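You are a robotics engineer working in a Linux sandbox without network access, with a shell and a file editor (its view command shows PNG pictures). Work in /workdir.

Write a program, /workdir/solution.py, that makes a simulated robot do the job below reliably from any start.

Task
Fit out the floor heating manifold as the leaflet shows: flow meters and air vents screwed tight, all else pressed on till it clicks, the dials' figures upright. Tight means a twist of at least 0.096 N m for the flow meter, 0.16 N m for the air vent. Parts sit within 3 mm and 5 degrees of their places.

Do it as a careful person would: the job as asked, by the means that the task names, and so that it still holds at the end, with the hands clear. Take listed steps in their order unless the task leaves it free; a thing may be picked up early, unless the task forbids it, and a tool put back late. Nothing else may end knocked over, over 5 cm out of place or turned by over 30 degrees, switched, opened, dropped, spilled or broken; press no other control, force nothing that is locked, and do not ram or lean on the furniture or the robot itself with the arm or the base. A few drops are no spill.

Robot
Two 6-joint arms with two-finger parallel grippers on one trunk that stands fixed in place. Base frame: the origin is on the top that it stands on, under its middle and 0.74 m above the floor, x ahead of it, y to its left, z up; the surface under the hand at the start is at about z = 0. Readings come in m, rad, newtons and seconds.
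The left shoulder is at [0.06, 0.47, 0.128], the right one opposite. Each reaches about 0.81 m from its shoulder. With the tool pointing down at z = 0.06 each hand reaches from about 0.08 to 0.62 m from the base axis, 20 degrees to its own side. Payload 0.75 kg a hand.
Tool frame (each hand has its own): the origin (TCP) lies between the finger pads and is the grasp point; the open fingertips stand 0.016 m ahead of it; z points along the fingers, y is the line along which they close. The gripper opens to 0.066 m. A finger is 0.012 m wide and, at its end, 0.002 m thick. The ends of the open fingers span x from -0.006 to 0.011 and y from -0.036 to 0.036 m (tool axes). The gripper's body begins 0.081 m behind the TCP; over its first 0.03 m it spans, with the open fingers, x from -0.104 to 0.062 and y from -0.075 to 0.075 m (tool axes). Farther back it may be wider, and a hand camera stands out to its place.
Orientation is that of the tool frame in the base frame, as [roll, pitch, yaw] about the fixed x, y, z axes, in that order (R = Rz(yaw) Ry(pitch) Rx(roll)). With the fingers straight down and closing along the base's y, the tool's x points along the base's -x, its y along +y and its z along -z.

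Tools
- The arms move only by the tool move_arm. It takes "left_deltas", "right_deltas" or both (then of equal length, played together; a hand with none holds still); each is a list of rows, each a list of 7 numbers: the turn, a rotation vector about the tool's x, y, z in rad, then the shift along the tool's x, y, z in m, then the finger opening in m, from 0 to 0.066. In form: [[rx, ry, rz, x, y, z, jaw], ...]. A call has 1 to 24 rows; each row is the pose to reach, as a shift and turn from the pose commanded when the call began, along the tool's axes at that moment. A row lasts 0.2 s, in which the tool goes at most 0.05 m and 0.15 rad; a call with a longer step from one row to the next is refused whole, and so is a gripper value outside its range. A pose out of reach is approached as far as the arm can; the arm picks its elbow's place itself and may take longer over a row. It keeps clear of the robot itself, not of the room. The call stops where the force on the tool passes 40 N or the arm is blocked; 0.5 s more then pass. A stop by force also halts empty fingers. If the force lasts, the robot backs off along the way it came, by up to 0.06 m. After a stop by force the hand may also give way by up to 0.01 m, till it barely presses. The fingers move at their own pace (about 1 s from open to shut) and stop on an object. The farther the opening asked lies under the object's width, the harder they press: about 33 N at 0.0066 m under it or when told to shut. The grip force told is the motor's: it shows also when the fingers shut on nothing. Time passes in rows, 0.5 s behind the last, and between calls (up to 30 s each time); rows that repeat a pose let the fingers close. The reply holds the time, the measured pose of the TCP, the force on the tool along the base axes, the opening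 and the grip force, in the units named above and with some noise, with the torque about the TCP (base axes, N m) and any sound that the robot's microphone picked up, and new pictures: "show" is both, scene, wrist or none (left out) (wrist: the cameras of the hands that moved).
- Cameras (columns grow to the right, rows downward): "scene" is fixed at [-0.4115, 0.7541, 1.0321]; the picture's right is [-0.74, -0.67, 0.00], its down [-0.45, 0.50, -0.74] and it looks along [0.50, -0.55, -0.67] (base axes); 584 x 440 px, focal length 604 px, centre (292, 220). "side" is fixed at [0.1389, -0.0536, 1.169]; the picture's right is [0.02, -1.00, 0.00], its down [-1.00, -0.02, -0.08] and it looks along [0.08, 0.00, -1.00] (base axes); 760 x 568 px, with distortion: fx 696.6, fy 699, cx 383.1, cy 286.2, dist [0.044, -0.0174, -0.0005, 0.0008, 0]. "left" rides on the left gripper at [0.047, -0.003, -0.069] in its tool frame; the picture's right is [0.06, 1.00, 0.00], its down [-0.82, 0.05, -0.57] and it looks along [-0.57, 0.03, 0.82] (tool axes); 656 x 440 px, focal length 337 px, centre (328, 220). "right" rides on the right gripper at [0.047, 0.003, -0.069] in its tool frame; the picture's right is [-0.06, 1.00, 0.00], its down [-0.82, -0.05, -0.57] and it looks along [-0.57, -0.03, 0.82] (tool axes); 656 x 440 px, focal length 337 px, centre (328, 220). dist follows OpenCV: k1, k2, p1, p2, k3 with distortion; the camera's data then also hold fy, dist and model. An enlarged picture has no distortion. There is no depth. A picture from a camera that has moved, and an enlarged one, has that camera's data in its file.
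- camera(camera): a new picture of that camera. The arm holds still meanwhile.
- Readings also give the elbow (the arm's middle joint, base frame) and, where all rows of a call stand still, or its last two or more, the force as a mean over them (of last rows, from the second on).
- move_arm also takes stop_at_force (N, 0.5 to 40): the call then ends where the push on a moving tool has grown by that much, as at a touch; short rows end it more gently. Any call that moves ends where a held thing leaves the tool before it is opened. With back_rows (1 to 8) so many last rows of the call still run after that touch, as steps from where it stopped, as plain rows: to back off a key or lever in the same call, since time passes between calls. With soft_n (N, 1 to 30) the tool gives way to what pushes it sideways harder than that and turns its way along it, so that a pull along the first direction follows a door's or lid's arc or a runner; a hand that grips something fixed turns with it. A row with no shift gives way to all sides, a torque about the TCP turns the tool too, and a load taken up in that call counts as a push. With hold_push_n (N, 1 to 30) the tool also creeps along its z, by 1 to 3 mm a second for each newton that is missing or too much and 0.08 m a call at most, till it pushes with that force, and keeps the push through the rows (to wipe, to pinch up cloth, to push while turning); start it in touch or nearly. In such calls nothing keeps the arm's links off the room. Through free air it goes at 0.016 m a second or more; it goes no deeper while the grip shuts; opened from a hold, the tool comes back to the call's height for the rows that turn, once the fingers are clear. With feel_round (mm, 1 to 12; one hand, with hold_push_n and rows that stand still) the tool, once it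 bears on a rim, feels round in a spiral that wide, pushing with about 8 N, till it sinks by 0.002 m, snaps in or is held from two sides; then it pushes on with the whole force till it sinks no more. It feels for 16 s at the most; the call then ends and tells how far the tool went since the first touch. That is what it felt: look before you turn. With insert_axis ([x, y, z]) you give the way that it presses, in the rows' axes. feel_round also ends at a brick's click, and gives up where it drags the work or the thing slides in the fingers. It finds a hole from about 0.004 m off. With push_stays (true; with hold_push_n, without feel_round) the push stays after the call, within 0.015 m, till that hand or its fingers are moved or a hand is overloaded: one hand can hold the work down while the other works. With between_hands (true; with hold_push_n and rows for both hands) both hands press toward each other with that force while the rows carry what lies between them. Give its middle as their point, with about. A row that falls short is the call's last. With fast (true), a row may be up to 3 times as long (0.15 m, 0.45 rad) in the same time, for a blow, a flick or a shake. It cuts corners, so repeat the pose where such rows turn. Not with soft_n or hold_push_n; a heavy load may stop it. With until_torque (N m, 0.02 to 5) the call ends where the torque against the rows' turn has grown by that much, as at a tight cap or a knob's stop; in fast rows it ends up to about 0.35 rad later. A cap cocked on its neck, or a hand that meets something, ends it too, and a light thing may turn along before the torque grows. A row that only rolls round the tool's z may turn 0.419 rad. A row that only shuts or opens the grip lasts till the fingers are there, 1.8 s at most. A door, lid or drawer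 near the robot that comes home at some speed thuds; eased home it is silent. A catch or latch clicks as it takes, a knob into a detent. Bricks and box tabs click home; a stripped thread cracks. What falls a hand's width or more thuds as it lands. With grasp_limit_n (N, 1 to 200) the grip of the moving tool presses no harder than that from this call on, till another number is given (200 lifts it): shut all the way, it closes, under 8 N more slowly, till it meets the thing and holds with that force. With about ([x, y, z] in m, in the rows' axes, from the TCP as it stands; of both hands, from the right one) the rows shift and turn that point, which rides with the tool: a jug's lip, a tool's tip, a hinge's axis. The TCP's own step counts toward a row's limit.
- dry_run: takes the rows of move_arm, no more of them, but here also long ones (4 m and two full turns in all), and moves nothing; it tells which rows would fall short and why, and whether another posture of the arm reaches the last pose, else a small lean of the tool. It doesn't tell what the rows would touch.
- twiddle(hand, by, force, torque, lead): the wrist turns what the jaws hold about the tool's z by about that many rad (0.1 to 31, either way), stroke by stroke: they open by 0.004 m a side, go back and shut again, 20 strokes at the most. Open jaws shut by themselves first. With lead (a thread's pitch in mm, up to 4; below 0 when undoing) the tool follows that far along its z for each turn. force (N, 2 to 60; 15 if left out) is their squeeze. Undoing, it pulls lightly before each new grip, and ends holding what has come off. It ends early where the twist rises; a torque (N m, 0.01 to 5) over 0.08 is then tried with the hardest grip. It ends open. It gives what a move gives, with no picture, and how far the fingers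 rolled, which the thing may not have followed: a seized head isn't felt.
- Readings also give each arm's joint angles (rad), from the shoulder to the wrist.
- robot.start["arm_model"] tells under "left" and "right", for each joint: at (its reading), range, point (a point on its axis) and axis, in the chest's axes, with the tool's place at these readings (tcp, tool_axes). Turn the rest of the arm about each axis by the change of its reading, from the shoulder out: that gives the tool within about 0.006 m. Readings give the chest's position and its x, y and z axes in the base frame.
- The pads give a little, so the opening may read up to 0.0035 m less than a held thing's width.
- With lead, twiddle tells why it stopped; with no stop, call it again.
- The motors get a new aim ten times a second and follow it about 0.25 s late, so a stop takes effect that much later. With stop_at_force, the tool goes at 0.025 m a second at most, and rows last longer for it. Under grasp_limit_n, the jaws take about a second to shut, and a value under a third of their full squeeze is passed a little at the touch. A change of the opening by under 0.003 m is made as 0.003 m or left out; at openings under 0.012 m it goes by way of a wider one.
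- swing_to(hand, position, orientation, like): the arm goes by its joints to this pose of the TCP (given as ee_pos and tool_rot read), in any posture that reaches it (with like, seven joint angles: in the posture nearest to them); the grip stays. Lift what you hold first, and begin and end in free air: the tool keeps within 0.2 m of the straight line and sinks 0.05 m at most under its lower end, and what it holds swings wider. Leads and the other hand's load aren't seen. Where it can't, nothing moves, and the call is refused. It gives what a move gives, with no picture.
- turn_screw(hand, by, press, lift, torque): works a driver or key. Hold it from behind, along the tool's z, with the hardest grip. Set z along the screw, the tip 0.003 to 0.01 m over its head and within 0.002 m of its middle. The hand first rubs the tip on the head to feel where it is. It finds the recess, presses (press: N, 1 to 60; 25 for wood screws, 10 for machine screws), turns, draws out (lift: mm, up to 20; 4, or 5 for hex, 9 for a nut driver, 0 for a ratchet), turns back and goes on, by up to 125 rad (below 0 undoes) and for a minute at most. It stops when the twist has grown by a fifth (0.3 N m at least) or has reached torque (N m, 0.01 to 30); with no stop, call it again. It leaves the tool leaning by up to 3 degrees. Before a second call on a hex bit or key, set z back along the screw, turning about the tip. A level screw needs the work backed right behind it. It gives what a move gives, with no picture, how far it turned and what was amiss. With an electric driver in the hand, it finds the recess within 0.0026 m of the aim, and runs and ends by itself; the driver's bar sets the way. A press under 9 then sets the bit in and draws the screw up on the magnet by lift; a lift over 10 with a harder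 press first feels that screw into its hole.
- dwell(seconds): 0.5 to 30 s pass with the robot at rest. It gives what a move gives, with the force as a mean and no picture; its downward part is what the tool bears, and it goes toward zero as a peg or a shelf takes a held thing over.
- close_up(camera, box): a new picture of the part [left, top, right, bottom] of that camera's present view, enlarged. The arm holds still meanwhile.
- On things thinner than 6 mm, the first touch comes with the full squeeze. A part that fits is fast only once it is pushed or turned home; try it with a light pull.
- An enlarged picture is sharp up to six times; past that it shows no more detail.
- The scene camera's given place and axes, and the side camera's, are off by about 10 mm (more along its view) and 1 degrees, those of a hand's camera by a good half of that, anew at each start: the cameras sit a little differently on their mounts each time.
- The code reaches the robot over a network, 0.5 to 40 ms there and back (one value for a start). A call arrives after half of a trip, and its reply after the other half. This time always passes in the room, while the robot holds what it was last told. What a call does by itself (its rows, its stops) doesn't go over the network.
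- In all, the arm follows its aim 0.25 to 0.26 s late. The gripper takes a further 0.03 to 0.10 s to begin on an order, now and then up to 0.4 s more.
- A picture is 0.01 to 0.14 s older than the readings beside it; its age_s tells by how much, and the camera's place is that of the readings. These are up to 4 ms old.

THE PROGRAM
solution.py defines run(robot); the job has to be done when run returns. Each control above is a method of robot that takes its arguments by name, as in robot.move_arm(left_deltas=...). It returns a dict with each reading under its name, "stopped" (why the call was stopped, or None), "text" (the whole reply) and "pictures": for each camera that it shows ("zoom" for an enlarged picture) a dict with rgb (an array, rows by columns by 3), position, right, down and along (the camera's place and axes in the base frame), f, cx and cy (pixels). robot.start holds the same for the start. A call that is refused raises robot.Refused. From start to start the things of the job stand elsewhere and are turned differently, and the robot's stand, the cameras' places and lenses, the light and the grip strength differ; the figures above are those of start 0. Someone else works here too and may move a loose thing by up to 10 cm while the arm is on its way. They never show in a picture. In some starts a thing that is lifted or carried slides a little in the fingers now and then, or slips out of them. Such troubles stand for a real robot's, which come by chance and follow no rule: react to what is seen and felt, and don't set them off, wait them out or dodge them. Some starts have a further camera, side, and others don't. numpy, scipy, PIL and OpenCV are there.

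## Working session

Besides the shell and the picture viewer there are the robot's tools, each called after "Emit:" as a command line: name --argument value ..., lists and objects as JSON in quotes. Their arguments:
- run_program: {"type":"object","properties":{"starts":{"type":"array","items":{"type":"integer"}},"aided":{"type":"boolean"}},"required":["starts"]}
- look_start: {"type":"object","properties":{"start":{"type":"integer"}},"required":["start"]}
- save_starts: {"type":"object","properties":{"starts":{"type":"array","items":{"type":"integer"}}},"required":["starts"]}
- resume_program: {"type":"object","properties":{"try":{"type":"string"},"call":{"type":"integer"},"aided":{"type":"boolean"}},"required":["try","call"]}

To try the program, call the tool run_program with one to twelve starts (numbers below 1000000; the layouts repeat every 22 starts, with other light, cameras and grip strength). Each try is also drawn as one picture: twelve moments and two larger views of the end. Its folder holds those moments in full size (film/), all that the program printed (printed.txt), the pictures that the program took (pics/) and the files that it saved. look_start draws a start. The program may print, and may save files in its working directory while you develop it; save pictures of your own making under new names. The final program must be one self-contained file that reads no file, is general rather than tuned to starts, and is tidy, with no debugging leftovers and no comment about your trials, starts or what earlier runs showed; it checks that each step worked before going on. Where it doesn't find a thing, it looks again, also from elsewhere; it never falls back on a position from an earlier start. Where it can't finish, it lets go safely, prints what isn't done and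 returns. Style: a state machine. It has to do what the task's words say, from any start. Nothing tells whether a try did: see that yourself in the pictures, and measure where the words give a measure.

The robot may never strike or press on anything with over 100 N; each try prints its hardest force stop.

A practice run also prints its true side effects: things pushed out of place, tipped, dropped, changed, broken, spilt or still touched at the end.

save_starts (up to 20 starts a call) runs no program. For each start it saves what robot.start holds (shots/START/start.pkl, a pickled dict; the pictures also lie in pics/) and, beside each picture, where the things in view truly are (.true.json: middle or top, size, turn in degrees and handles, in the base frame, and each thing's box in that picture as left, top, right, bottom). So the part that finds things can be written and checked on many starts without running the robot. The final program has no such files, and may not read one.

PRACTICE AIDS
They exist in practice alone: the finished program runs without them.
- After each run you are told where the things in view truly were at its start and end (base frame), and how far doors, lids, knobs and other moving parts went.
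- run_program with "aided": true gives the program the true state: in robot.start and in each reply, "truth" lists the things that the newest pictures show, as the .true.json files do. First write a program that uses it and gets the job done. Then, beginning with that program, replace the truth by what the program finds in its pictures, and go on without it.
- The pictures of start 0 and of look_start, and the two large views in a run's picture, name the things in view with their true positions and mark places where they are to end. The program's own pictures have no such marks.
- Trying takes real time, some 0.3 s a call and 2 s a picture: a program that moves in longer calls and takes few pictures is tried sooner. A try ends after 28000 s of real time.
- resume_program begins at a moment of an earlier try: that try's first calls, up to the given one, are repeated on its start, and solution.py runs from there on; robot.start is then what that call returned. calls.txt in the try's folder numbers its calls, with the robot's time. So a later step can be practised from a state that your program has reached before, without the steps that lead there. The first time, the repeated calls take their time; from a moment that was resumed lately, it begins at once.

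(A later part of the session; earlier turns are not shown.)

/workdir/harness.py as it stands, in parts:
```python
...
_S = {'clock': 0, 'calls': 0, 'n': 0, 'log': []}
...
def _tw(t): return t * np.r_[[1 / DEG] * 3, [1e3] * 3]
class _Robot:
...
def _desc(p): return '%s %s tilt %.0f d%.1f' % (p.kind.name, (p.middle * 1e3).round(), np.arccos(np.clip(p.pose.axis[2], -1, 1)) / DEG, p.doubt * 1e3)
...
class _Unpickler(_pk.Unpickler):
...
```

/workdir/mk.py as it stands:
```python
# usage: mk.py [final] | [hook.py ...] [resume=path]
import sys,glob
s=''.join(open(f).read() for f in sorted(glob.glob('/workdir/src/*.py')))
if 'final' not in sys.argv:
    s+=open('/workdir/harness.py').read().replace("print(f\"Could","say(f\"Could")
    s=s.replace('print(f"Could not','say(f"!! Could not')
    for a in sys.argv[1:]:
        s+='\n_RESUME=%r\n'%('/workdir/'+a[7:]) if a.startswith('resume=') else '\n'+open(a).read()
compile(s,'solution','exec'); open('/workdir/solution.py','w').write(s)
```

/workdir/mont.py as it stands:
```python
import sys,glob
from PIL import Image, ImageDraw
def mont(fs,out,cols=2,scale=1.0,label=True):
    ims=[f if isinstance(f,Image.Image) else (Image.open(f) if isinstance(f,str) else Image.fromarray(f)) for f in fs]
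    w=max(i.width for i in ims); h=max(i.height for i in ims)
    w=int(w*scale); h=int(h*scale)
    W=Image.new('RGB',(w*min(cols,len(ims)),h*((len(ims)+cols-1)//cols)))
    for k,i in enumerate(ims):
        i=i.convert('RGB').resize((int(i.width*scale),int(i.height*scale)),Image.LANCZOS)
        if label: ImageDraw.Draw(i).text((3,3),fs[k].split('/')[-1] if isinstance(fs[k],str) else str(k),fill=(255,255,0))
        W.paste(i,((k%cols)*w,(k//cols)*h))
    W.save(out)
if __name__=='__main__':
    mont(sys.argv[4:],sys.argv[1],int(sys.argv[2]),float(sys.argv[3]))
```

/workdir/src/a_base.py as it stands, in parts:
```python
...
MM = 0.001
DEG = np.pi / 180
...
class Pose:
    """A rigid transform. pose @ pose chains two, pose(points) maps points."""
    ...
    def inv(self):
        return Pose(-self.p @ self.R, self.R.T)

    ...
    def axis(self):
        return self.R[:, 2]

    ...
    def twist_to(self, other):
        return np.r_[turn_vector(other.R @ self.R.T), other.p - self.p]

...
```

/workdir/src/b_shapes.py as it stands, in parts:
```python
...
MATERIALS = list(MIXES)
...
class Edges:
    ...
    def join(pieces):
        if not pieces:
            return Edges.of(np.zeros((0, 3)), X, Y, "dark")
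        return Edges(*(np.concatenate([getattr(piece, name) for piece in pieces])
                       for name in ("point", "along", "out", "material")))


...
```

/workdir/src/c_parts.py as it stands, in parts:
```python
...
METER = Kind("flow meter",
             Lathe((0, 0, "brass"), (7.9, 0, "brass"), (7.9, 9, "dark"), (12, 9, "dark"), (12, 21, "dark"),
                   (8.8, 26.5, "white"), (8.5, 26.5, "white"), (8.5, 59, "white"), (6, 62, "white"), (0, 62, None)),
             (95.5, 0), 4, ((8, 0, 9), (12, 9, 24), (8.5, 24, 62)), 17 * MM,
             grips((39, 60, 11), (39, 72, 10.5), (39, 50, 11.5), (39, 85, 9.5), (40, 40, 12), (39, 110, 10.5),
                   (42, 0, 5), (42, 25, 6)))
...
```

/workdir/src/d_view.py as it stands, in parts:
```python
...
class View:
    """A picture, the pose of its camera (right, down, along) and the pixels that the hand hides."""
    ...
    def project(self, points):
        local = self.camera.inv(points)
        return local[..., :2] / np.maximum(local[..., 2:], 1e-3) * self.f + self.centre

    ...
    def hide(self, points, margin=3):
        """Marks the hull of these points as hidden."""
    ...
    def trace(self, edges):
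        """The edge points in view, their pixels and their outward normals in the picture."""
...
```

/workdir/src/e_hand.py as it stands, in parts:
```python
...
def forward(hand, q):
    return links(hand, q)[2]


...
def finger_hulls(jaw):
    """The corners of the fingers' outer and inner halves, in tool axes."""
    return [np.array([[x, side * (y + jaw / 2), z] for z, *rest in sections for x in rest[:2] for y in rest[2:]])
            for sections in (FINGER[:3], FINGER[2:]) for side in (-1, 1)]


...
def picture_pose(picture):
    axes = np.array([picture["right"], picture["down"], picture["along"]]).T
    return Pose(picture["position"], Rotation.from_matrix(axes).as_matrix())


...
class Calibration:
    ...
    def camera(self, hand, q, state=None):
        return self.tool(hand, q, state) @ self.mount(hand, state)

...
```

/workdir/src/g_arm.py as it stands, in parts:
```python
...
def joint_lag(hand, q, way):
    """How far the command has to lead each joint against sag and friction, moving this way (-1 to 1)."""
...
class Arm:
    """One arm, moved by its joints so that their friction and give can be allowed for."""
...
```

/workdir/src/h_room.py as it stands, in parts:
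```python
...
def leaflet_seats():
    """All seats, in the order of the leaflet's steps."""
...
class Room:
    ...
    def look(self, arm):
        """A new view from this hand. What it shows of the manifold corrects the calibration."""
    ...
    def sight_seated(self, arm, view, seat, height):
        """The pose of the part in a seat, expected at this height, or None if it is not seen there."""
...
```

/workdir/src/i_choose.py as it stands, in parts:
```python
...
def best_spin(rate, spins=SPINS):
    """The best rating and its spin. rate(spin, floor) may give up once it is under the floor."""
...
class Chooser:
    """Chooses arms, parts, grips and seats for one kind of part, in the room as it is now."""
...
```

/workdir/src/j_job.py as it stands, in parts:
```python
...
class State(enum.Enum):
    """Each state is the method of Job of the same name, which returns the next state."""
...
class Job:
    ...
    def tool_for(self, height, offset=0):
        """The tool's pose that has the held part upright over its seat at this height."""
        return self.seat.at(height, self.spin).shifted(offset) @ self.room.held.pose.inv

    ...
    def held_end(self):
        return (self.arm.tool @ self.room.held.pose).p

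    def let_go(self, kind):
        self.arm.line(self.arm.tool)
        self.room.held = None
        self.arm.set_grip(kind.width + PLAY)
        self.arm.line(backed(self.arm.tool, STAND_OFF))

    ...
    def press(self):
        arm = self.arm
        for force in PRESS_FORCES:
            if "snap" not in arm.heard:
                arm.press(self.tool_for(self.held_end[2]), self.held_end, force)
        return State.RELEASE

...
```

View /workdir/v/a.png

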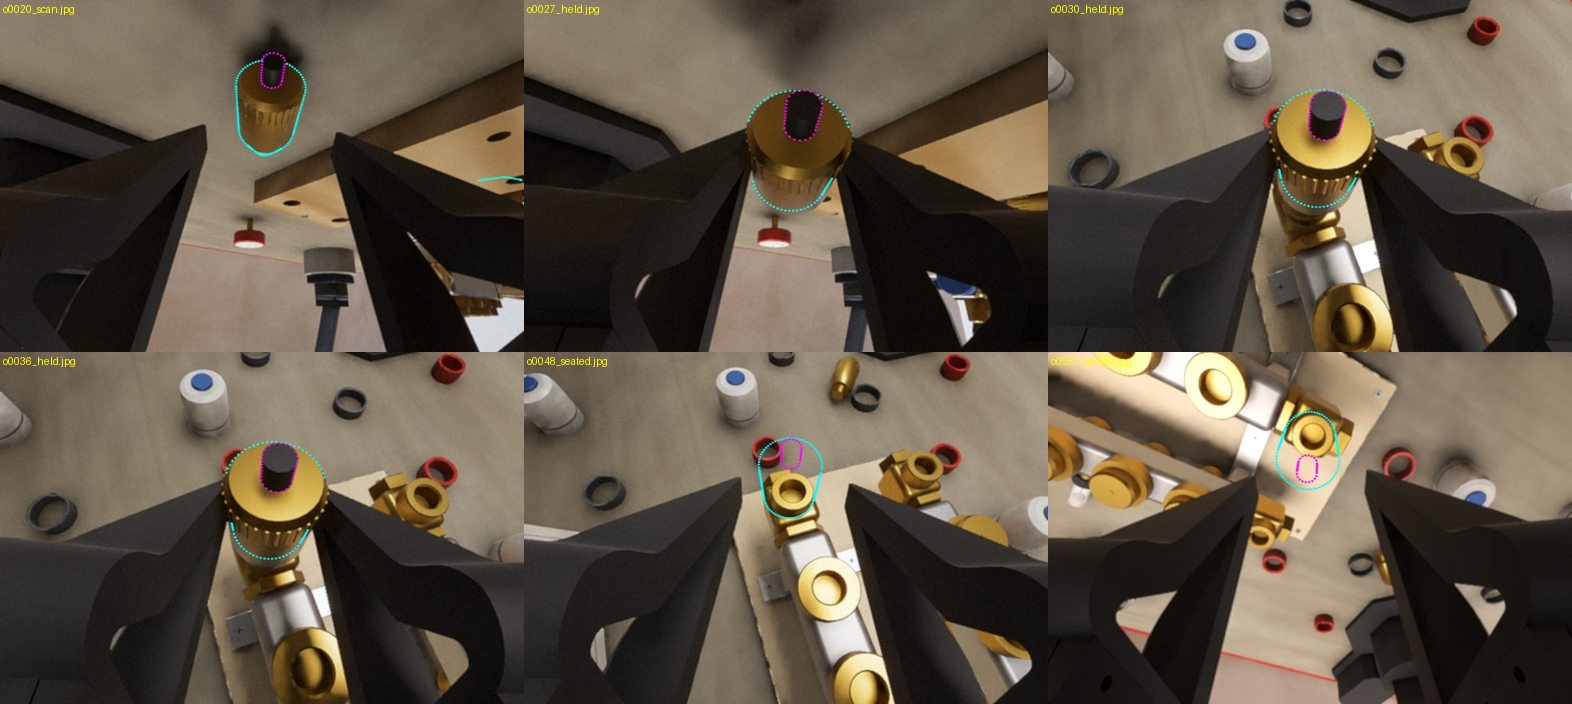

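View /workdir/v/b.png

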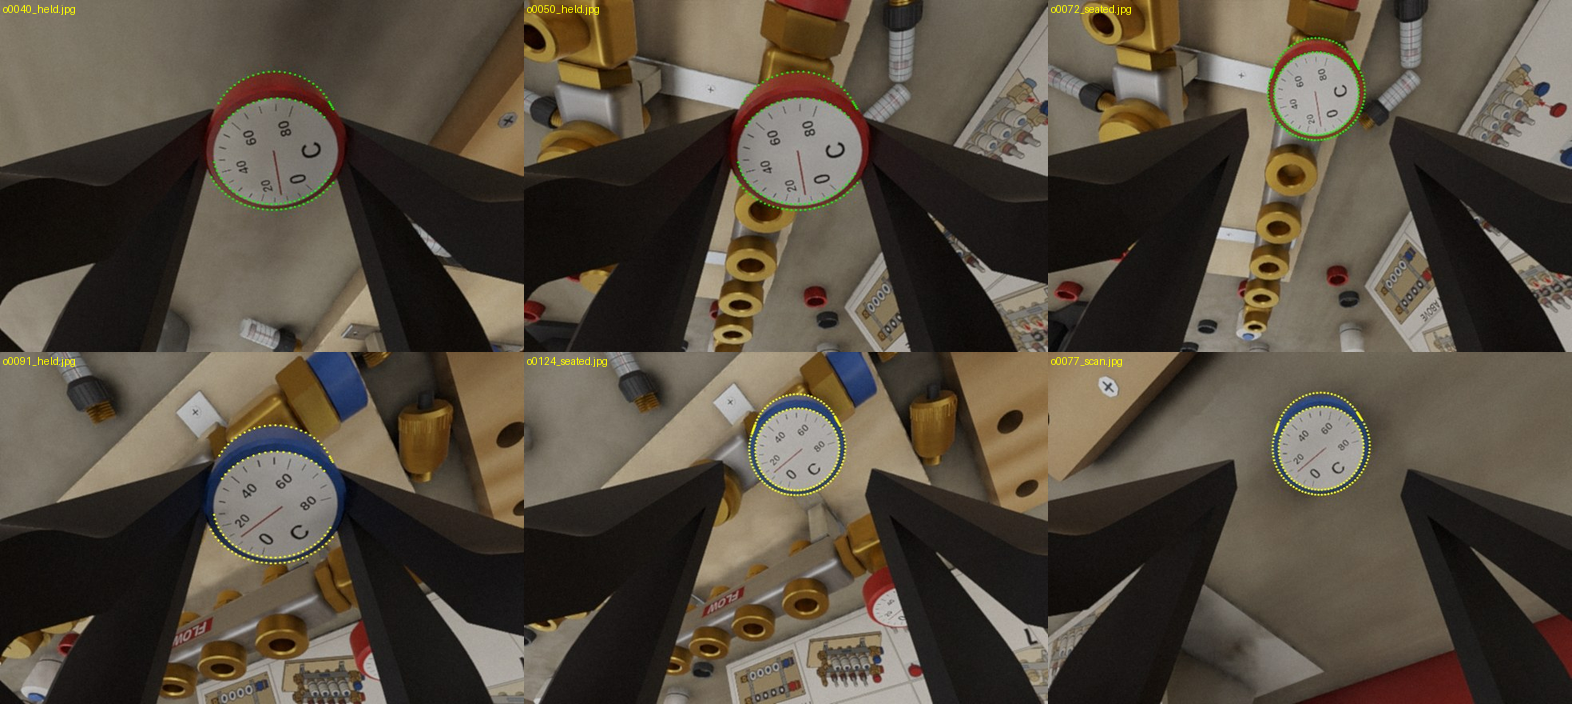

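```bash
cd /workdir && cat > off.py <<'E'
# offline: load a job checkpoint with the present source
import glob as _g, pickle, time, json, sys, os
exec(compile(''.join(open(f).read() for f in sorted(_g.glob('/workdir/src/*.py')))+open('/workdir/harness.py').read(),'all_src','exec'))
from mont import mont
def say(*a): print(*a)
class _Fake:
    Refused=KeyError
def load(path):
    f=_Fake(); f.start=pickle.load(open(os.path.dirname(path)+'/start.pk','rb')); _S['robot']=_Robot(f)
    return _Unpickler(open(path,'rb')).load()[0]
def loadview(path):
    d=pickle.load(open(path,'rb'))
    v=View(dict(rgb=d['rgb'],f=d['f'],cx=d['centre'][0]+.5,cy=d['centre'][1]+.5),Pose(*d['cam'])); T=Pose(*d['tool'])
    for k in finger_hulls(d['jaw']): v.hide(T(k),3)
    return v,d
COL={'dark':(255,0,255),'red':(0,255,0),'blue':(255,255,0),'brass':(0,255,255),'white':(255,0,0),'wood':(0,0,255),'bright':(255,0,0)}
def draw(v,E,s=1,im=None):
    if im is None: im=cv2.resize(v.rgb,None,fx=s,fy=s,interpolation=cv2.INTER_CUBIC)
    E,px,n=v.trace(E)
    for p,m in zip(px,E.material): cv2.circle(im,tuple(((p+.5)*s*16-8).round().astype(int).tolist()),14,COL.get(MATERIALS[m],(255,128,0)),-1,cv2.LINE_AA,4)
    return im
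E
cat > t30.py <<'E'
from off import *
job=load('runs/016_start0/j0026.pk'); room=job.room
print(room.calibration.state[:4]*1e3, room.leaflet.p*1e3)
room.seats=leaflet_seats()
ch=Chooser(room,METER)
t=time.time()
for arm in room.arms:
  for gi,g in enumerate(METER.grips):
    row=[]
    for seat in ch.seats:
        sc,sp=best_spin(functools.partial(ch.rate_put,arm,seat,g)); row.append('%5.1f'%(sc*1e3) if sp is not None else '    -')
    row.append('|')
    for p in room.loose:
        if p.kind is METER:
            sc,sp=best_spin(functools.partial(ch.rate_pick,arm,p,g)); row.append('%5.1f'%(sc*1e3) if sp is not None else '    -')
    print(arm.hand[0],'%4.0f'%(np.arctan2(-g.axis[0],-g.axis[2])/DEG),*row)
print([_desc(p) for p in room.loose if p.kind is METER],time.time()-t)
E
python3 t30.py
cat > h_x.py <<'E'
def run(robot):
    for cam in ('scene','side'):
        try: p=robot.camera(camera=cam)['pictures'][cam]
        except Exception as e: print(e); continue
        P=picture_pose(p); T=np.array(robot.start['left_ee_pos'])-[0,0,.02]; l=P.inv(T); c=l[:2]/l[2]*p['f']+[p['cx'],p['cy']]
        robot.close_up(camera=cam,box=[int(c[0]-45),int(c[1]-40),int(c[0]+45),int(c[1]+40)])
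    robot.camera(camera='left')
E
python3 mk.py h_x.py
```

```text
[257.2 -18.    0.1  11.6] [219.3   9.1   0. ]
l   60   5.4   5.3   5.3   5.2 |     -     -     -     -
l  -60   5.2   5.2   5.2   5.2 |     -     -     -     -
l   72   5.3   5.2   5.2   5.2 |     -     -     -     -
l  -72   5.2   5.1   5.1   5.1 |     -     -     -     -
l   50   5.5   5.4   5.3   5.3 |     -     -     -     -
l  -50   5.3   5.3   5.3   5.4 |     -     -     -     -
l   85  -0.8   4.1   4.6   5.1 |     -     -     -     -
l  -85   5.0   5.0   5.0   5.0 |     -     -     -     -
l   40   5.5   5.4   5.4   5.5 |     -     -     -     -
l  -40   5.5   5.6   5.7   6.0 |     -     -     -     -
l  110     -     -     -     - |     -     -     -     -
l -110     -     -     -     - |     -     -     -     -
l   -0   6.0   5.7     -     - |     -     -     -     -
l   25   5.7   5.6   5.5   5.4 |     -     -     -     -
l  -25   6.0   6.0   6.0   5.8 |     -     -     -     -
r   60   5.2   5.3   5.3   5.4 |     -     -     -     -
r  -60   5.2   5.2   5.2   5.3 |     -     -     -     -
r   72   5.2   5.2   5.2   5.3 |     -     -     -     -
r  -72   5.1   5.1   5.1   5.1 |     -     -     -     -
r   50   5.3   5.4   5.4   5.5 |     -     -     -     -
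r  -50   5.4   5.3   5.3   5.3 |     -     -     -     -
r   85   5.1   5.1   5.2   5.2 |     -     -     -     -
r  -85   4.9   5.0   5.0   5.0 |     -     -     -     -
r   40   5.4   5.4   5.5   5.6 |     -     -     -     -
r  -40   5.9   5.7   5.6   5.5 |     -     -     -     -
r  110     -     -     -     - |     -     -     -     -
r -110     -     -     -     - |     -     -     -     -
r   -0     -     -   6.0   6.0 |     -     -     -     -
r   25   5.5   5.5   5.6   5.8 |     -     -     -     -
r  -25   6.0   6.0   6.0   5.9 |     -     -     -     -Traceback (most recent call last):
  File "/workdir/t30.py", line 17, in <module>
    print([_desc(p) for p in room.loose if p.kind is METER],time.time()-t)
           ^^^^^
NameError: name '_desc' is not defined
```

Emit:
resume_program --try "016_start22" --call 44 --aided true

```text
start 22: the program ran to its end; ended at 63 s after 5 calls; force stops 0; side effects: air vent1 is still touched; picture: runs/017_start22/film.png
truly, at the start (base frame, m): flow meter middle [0.203, 0.189, 0.011], turned 111.0 degrees; locking collar middle [0.432, -0.198, 0.008], turned -36.0 degrees; adapter ring middle [0.2, -0.521, 0.006], turned 142.0 degrees; valve actuator middle [0.314, -0.332, 0.026], turned -107.0 degrees; flow meter middle [0.39, 0.144, 0.011], turned 7.0 degrees; locking collar middle [0.022, -0.325, 0.008], turned 106.0 degrees; adapter ring middle [0.473, -0.265, 0.006], turned -71.0 degrees; valve actuator middle [0.088, -0.099, 0.026], turned -144.0 degrees; flow meter middle [0.126, 0.033, 0.011], turned 94.0 degrees; locking collar middle [0.114, -0.199, 0.008], turned -94.0 degrees; adapter ring middle [0.236, -0.414, 0.006], turned -52.0 degrees; valve actuator middle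 [0.514, -0.378, 0.026], turned -165.0 degrees; flow meter middle [0.397, 0.083, 0.011], turned -25.0 degrees; locking collar middle [0.301, -0.264, 0.008], turned 27.0 degrees; adapter ring middle [0.159, -0.309, 0.006], turned -172.0 degrees; valve actuator middle [0.345, -0.5, 0.026], turned -139.0 degrees
truly, at the end (base frame, m): flow meter middle [0.203, 0.189, 0.011], turned 111.0 degrees; locking collar middle [0.432, -0.198, 0.008], turned -36.0 degrees; adapter ring middle [0.2, -0.521, 0.006], turned 142.0 degrees; valve actuator middle [0.314, -0.332, 0.026], turned -107.0 degrees; flow meter middle [0.39, 0.144, 0.011], turned 7.0 degrees; locking collar middle [0.022, -0.325, 0.008], turned 106.0 degrees; adapter ring middle [0.473, -0.265, 0.006], turned -71.0 degrees; valve actuator middle [0.088, -0.099, 0.026], turned -144.0 degrees; flow meter middle [0.126, 0.033, 0.011], turned 94.0 degrees; locking collar middle [0.114, -0.199, 0.008], turned -94.0 degrees; adapter ring middle [0.236, -0.414, 0.006], turned -52.0 degrees; valve actuator middle [0.514, -0.378, 0.026], turned -165.0 degrees; flow meter middle [0.397, 0.083, 0.011], turned -25.0 degrees; locking collar middle [0.301, -0.264, 0.008], turned 27.0 degrees; adapter ring middle [0.159, -0.309, 0.006], turned -172.0 degrees; valve actuator middle [0.345, -0.5, 0.026], turned -139.0 degrees
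```

```bash
cd /workdir && ls runs/017_start22/pics; python3 mont.py v/a.png 3 1 runs/017_start22/pics/*zoom*.png runs/017_start22/pics/*left.png
```

```text
053_scene.json
053_scene.png
054_zoom.json
054_zoom.png
055_side.json
055_side.png
056_zoom.json
056_zoom.png
057_left.json
057_left.png
```

View /workdir/v/a.png

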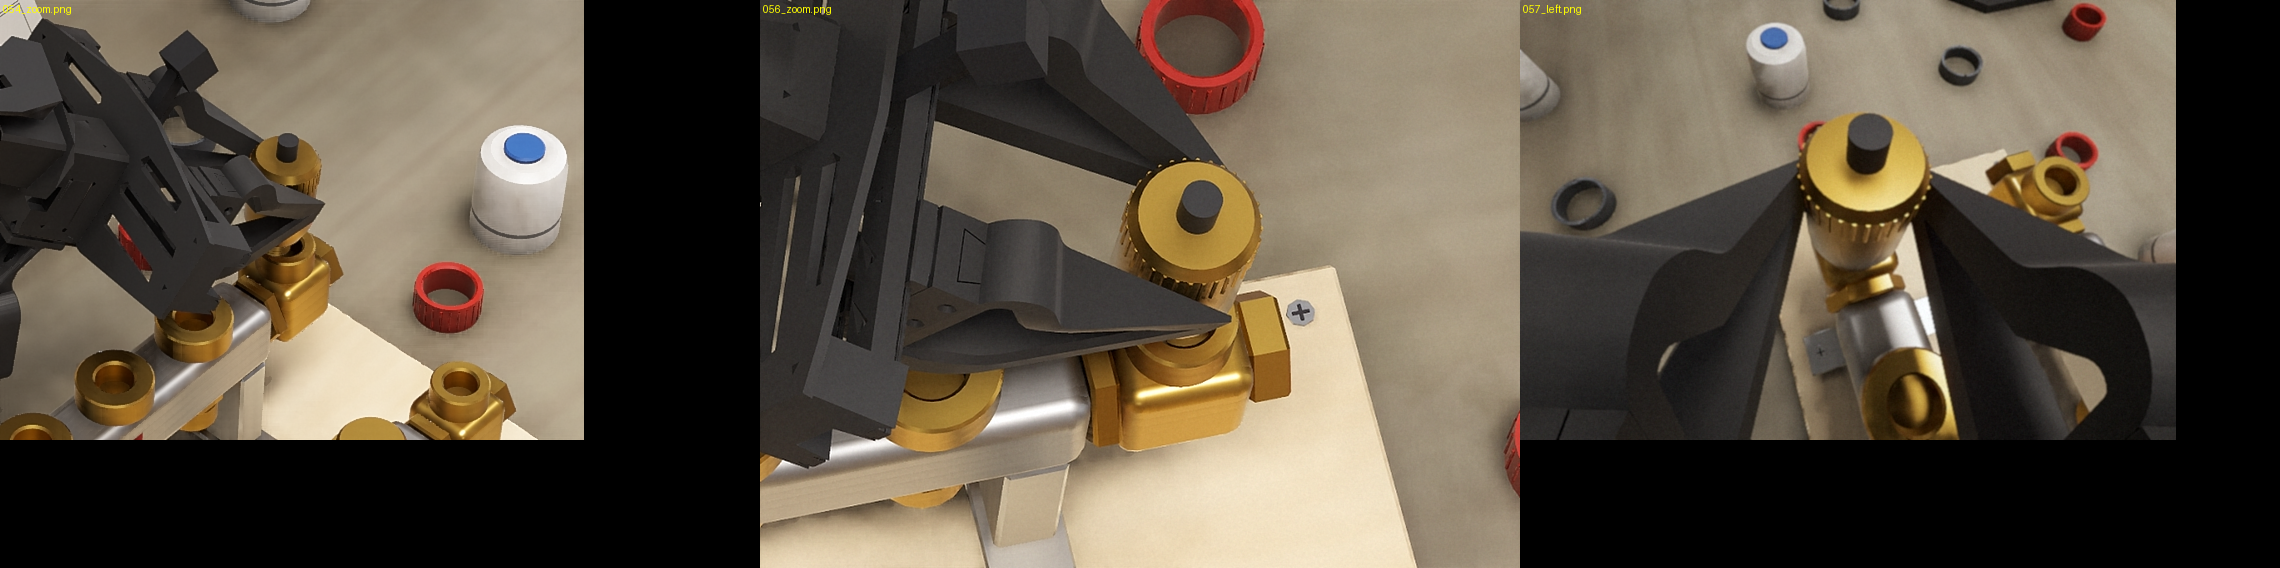

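```bash
cd /workdir && cat > t31.py <<'E'
exec(open('off.py').read())
for f in ('016_start66/j0049','016_start66/j0084','016_start66/j0114','016_start66/j0148','016_start44/j0068','016_start44/j0120'):
    job=load('runs/%s.pk'%f); arm=job.arm
    print(f,arm.hand,'q',arm.q.round(2).tolist(),'aim-q mrad',(arm.aim-arm.q)*1e3,'lag0',joint_lag(arm.hand,arm.q,0)*1e3,'cart',_tw(forward(arm.hand,arm.q).twist_to(forward(arm.hand,arm.aim))),'F',arm.force)
E
python3 t31.py; python3 - <<'E'
import pickle
Z=pickle.load(open('/workdir/zooms.pkl','rb')); print(len(Z)); print([ {k:(v if isinstance(v,(str,int,float)) else type(v).__name__) for k,v in z.items()} for z in Z[:3]])
E
ls runs/016_start44/z*
```

```text
016_start66/j0049 right q [1.29, 0.71, 0.87, 0.0, 1.53, -2.4] aim-q mrad [ 2.6 19.3 16.   0.6  7.1  0.4] lag0 [  0.  -21.6  -8.6   0.9   0.4   0. ] cart [ -2.3   0.7   0.1  -2.9  -4.5 -15.4] F [-0.3 -1.1 16.1]
016_start66/j0084 right q [1.18, 0.21, 1.67, 0.02, 1.25, -0.07] aim-q mrad [-0.7 24.3 17.7 -0.6 -1.2  1.4] lag0 [  0.  -16.1  -8.5   0.2  -0.9  -0. ] cart [ -2.2   0.9  -0.1  -1.7  -5.2 -14.9] F [ 0.4  0.  24.1]
016_start66/j0114 right q [1.18, 0.19, 1.62, 0.01, 1.32, -0.07] aim-q mrad [-0.3 22.2 19.3  0.6 -3.  -0.1] lag0 [  0.  -16.1  -8.7   0.1  -0.8  -0. ] cart [ -2.    0.9  -0.   -1.8  -4.3 -14.6] F [ 0.9  2.4 24. ]
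016_start66/j0148 left q [-1.24, 0.3, 1.47, 0.01, 1.3, -0.0] aim-q mrad [ 0.1 24.6 16.1  0.9  0.9 -0.7] lag0 [  0.  -17.5  -8.9   0.1  -1.2  -0. ] cart [  2.3   0.7   0.   -1.2   4.2 -16. ] F [-0.5  0.9 21.2]
016_start44/j0068 left q [-0.98, 0.26, 1.53, 0.02, 1.27, 0.44] aim-q mrad [ 1.6 22.8 19.1 -1.7  0.2 -3.3] lag0 [  0.  -17.   -8.8  -0.4  -1.2  -0.1] cart [  1.9   1.4   0.3  -2.5   4.4 -15.9] F [ 1.1 -1.7 19.7]
016_start44/j0120 left q [-1.19, 0.12, 1.78, 0.01, 1.17, -0.47] aim-q mrad [-0.1 20.9 19.3  3.1 -0.5 -3. ] lag0 [  0.  -15.   -8.6   0.6  -1.1   0.1] cart [  2.2   0.7   0.1  -1.7   5.6 -13.9] F [ 0.1  0.3 20.4]
31
runs/016_start44/z0031.pk
runs/016_start44/z0041.pk
runs/016_start44/z0044.pk
runs/016_start44/z0051.pk
runs/016_start44/z0058.pk
runs/016_start44/z0075.pk
runs/016_start44/z0086.pk
runs/016_start44/z0089.pk
runs/016_start44/z0092.pk
runs/016_start44/z0101.pk
runs/016_start44/z0110.pkTraceback (most recent call last):
  File "<stdin>", line 2, in <module>
AttributeError: 'tuple' object has no attribute 'items'
```

```bash
cd /workdir && cat >> harness.py <<'E'
_old_take = Arm.take
def _take(s, reply):
    _old_take(s, reply); _S['reply'] = reply
Arm.take = _take
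_old_send = Arm.send
def _send(s, aims, **o):
    try: _old_send(s, aims, **o)
    finally:
        with open('moves.pk', 'ab') as f: _pk.dump((_S['calls'], _S.get('state'), s.hand, np.array(aims), s.q, s.force, np.array(_S['reply'][s.hand + '_ft_torque']), s.jaw, _S['clock']), f)
Arm.send = _send
E
cat > h_x.py <<'E'
def _x(s):
    arm=s.arm
    for force in (33,33,40,46,52,58,64,70):
        if 'snap' in arm.heard: break
        arm.press(s.tool_for(s.held_end[2]), s.held_end, force)
        r=arm.robot.dwell(seconds=1); say('dwell',r[arm.hand+'_ft_force'],r[arm.hand+'_ft_torque'],r[arm.hand+'_ee_pos'])
        if arm.force[2]>35: break
    s.let_go(s.seat.kind); s.seat.filled=True
    s.room.sight_seated(arm, s.room.look(arm), s.seat, s.seat.home)
    return State.END
Job.release=_x
E
python3 mk.py h_x.py resume=runs/016_start44/j0068.pk
```

```text
(no output)
```

Emit:
resume_program --try "016_start44" --call 68 --aided true

```text
start 44: the program ran to its end; ended at 105 s after 16 calls; force stops 0; side effects: none; picture: runs/018_start44/film.png
truly, at the start (base frame, m): flow meter middle [0.203, 0.189, 0.011], turned 111.0 degrees; locking collar middle [0.432, -0.198, 0.008], turned -36.0 degrees; adapter ring middle [0.2, -0.521, 0.006], turned 142.0 degrees; valve actuator middle [0.314, -0.332, 0.026], turned -107.0 degrees; flow meter middle [0.39, 0.144, 0.011], turned 7.0 degrees; locking collar middle [0.022, -0.325, 0.008], turned 106.0 degrees; adapter ring middle [0.473, -0.265, 0.006], turned -71.0 degrees; valve actuator middle [0.088, -0.099, 0.026], turned -144.0 degrees; flow meter middle [0.126, 0.033, 0.011], turned 94.0 degrees; locking collar middle [0.114, -0.199, 0.008], turned -94.0 degrees; adapter ring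 middle [0.236, -0.414, 0.006], turned -52.0 degrees; valve actuator middle [0.514, -0.378, 0.026], turned -165.0 degrees; flow meter middle [0.397, 0.083, 0.011], turned -25.0 degrees; locking collar middle [0.301, -0.264, 0.008], turned 27.0 degrees; adapter ring middle [0.159, -0.309, 0.006], turned -172.0 degrees; valve actuator middle [0.345, -0.5, 0.026], turned -139.0 degrees
truly, at the end (base frame, m): flow meter middle [0.203, 0.189, 0.011], turned 111.0 degrees; locking collar middle [0.432, -0.198, 0.008], turned -36.0 degrees; adapter ring middle [0.2, -0.521, 0.006], turned 142.0 degrees; valve actuator middle [0.314, -0.332, 0.026], turned -107.0 degrees; flow meter middle [0.39, 0.144, 0.011], turned 7.0 degrees; locking collar middle [0.022, -0.325, 0.008], turned 106.0 degrees; adapter ring middle [0.473, -0.265, 0.006], turned -71.0 degrees; valve actuator middle [0.088, -0.099, 0.026], turned -144.0 degrees; flow meter middle [0.126, 0.033, 0.011], turned 94.0 degrees; locking collar middle [0.114, -0.199, 0.008], turned -94.0 degrees; adapter ring middle [0.236, -0.414, 0.006], turned -52.0 degrees; valve actuator middle [0.514, -0.378, 0.026], turned -165.0 degrees; flow meter middle [0.397, 0.083, 0.011], turned -25.0 degrees; locking collar middle [0.301, -0.264, 0.008], turned 27.0 degrees; adapter ring middle [0.159, -0.309, 0.006], turned -172.0 degrees; valve actuator middle [0.345, -0.5, 0.026], turned -139.0 degrees
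```

```bash
cd /workdir && cat runs/018*/dev.txt
```

```text
0 #68 RELEASE 
88 #69       press 33 z 110.3 [-0.2 -0.2 -0.3 -0.2 -0.6 -1.6] F [ 2.4 -3.3 18.7]
89 #70       ! dwell ['heard: snap']
89 #70 dwell [3.5, -4.2, 20.9] [0.2, 0.22, -0.01] [0.3108, 0.1044, 0.1358]
90 #71       press 33 z 108.7 [-0.  -0.1 -0.3 -0.2 -0.9 -2.5] F [ 2.3 -4.  21.8]
92 #72 dwell [3.1, -4.5, 20.6] [0.2, 0.19, 0.02] [0.3108, 0.1044, 0.1358]
93 #73       press 40 z 106.2 [-0.2 -0.1 -0.3 -0.1 -1.  -0. ] F [ 1.2 -1.2 28.9]
94 #74 dwell [1.4, -1.5, 28.3] [0.29, 0.26, -0.02] [0.3108, 0.1043, 0.1357]
95 #75       press 46 z 106.1 [-0.3 -0.  -0.2 -0.3 -0.9 -0.1] F [ 1.8 -3.  32.3]
97 #76 dwell [1.6, -3.6, 31.6] [0.35, 0.19, -0.01] [0.3109, 0.1043, 0.1356]
98 #77       press 52 z 106.0 [-0.3  0.  -0.2 -0.2 -0.9 -0.1] F [ 1.  -3.  33.8]
99 #78 dwell [1.6, -2.1, 33.1] [0.21, 0.18, 0.0] [0.3108, 0.1043, 0.1355]
100 #79       press 58 z 106.0 [-0.3  0.  -0.2 -0.2 -1.1 -0.2] F [-1.  -0.6 35.2]
102 #80 dwell [0.5, -0.3, 36.0] [0.05, 0.3, -0.05] [0.3108, 0.1042, 0.1354]
105 #84     look l 0.80 436 [-0.  -0.   0.   0.5 -0.1  0.2]
105 #84     seated red dial on the flow bar True 0.90 176 [ 0.7 -0.1  0.   0.4 -0.3  1.1]
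105 #84 {'tpress': 0, 'tfollow': 0, 'tline': 0, 'tlook': 0, 'tsight_seated': 0} cpu 1
```

```bash
cd /workdir && python3 - <<'E'
import pickle,numpy as np
from mont import mont
Z=pickle.load(open('/workdir/zooms.pkl','rb'))
z=Z[0]; print([type(a) for a in z]); print([(list(a.keys()) if isinstance(a,dict) else a) for a in z])
mont([next(a for a in z if isinstance(a,dict) and 'rgb' in a)['rgb'] for z in Z],'v/a.png',8,.3)
E
grep -l zooms.pkl *.py
```

```text
[<class 'str'>, <class 'int'>, <class 'dict'>, <class 'numpy.ndarray'>, <class 'numpy.ndarray'>]
['005_start1', 2, ['position', 'right', 'down', 'along', 'f', 'cx', 'cy', 'age_s', 'rgb'], array([0.29074749, 0.13024625, 0.28794979]), array([[ 0.73988468,  0.55713006,  0.37706333],
       [ 0.6727281 , -0.61502748, -0.41131266],
       [ 0.00274966,  0.55798503, -0.82984646]])]
t14.py
t15.py
```

View /workdir/v/a.png

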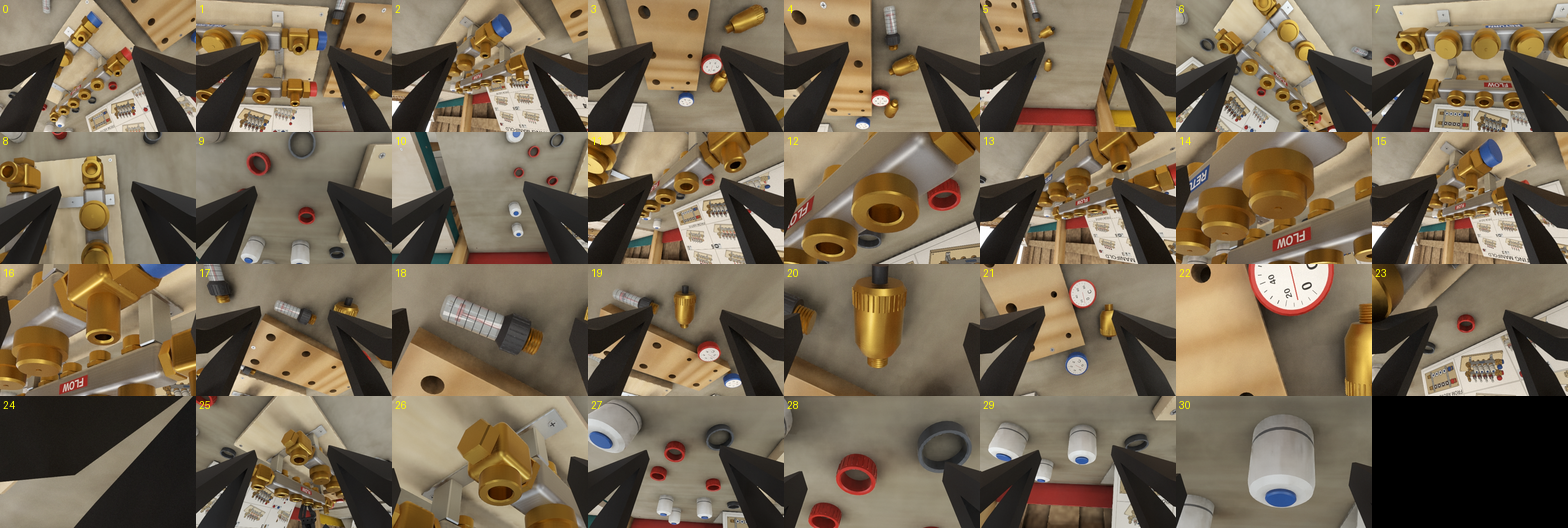

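```bash
cd /workdir && cat > t32.py <<'E'
exec(open('off.py').read())
out=[]
for f in sorted(_g.glob('runs/016_start44/z*.pk')):
    d=pickle.load(open(f,'rb')); z=d['z']; P=Pose(*d['dial']); C=Pose(*d['cam'])
    v=View(dict(rgb=d['rgb'],f=d['f'],cx=d['centre'][0]+.5,cy=d['centre'][1]+.5),C)
    g=np.linspace(-21,21,420)*MM; U,V=np.meshgrid(g,g); pts=P(np.stack([-V,-U,0*U+0.03],-1))
    px=v.project(pts); b=d['box']
    if not out: print({k:v for k,v in z.items() if k!='rgb'},b,z['rgb'].shape,d['f'],d['centre'])
    s=z['f']/d['f']
    zp=(px-v.centre)*s+np.array([z['cx'],z['cy']])-.5
    out.append(cv2.remap(z['rgb'],zp.astype(np.float32),None,cv2.INTER_AREA))
    out.append(cv2.remap(d['rgb'],px.astype(np.float32),None,cv2.INTER_CUBIC))
mont([out[i] for i in (0,1,2,3,10,11,12,13)],'v/a.png',4,1)
E
python3 t32.py
```

```text
{'position': array([0.1, 0.3, 0.1]), 'right': array([ 1.,  0., -0.]), 'down': array([ 0. , -0.8,  0.6]), 'along': array([ 0. , -0.6, -0.8]), 'f': 1123.5, 'cx': 278.0, 'cy': 506.7, 'age_s': 0.051} [277, 68, 409, 200] (440, 656, 3) 337.0 [327.5 219.5]
```

View /workdir/v/a.png

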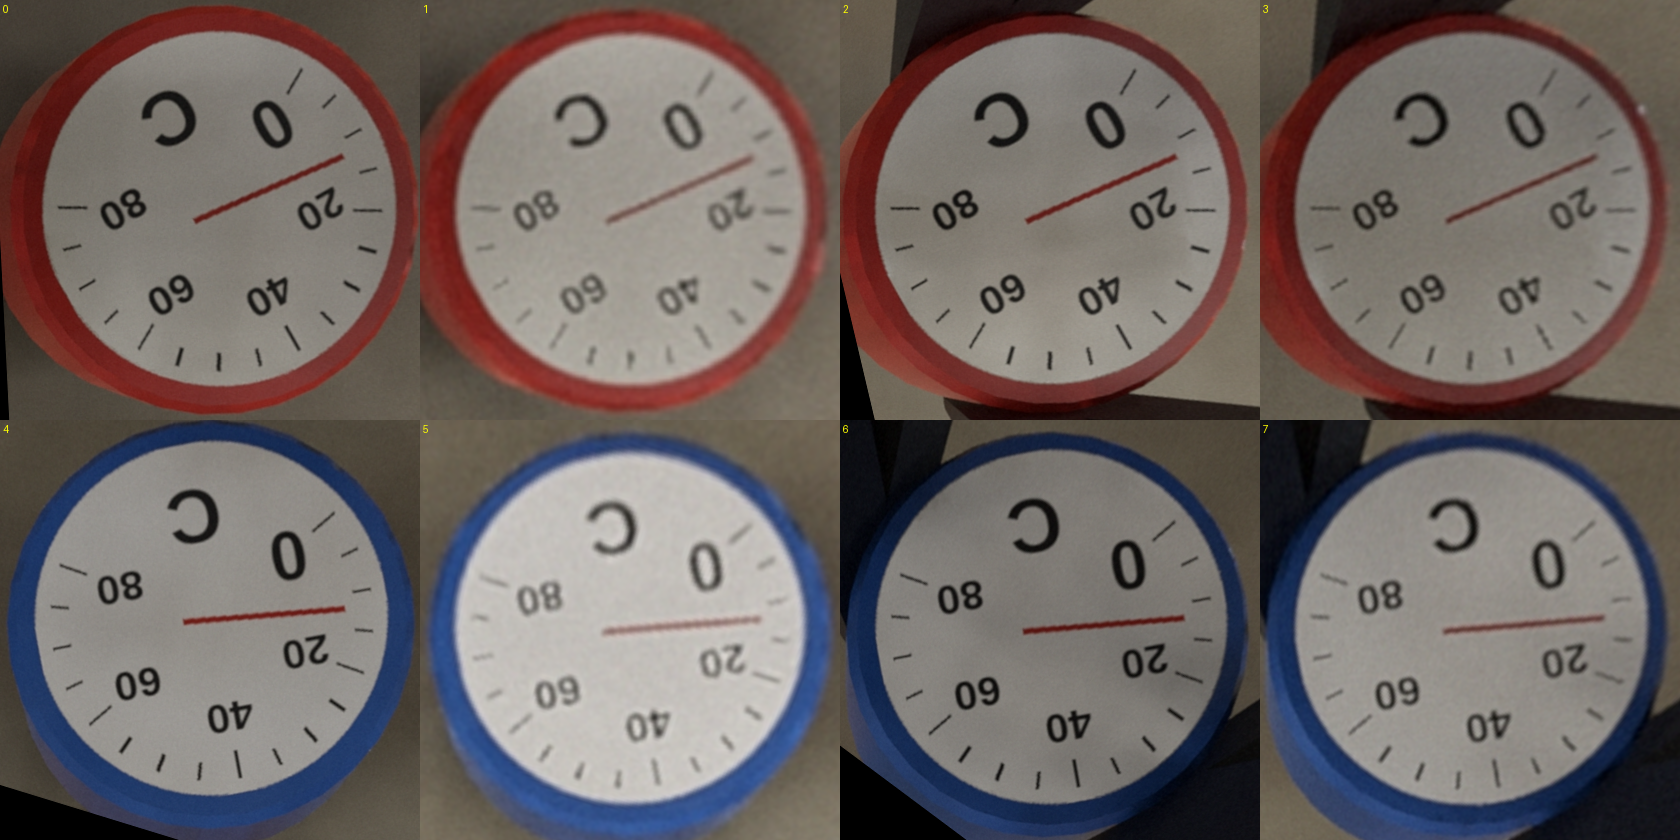

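```bash
cd /workdir && ls runs/00[0-4]*/pics/*zoom*.png pics/* 2>/dev/null | head -30; python3 mont.py v/a.png 4 .5 $(ls runs/00[0-3]*/pics/*zoom*.png | head -16)
```

```text
runs/003_start1/pics/001_zoom.png
runs/003_start1/pics/002_zoom.png
runs/003_start1/pics/003_zoom.png
runs/003_start1/pics/004_zoom.png
runs/003_start1/pics/005_zoom.png
runs/003_start1/pics/006_zoom.png
runs/003_start1/pics/007_zoom.png
runs/003_start1/pics/008_zoom.png
runs/003_start1/pics/009_zoom.png
runs/003_start1/pics/010_zoom.png
```

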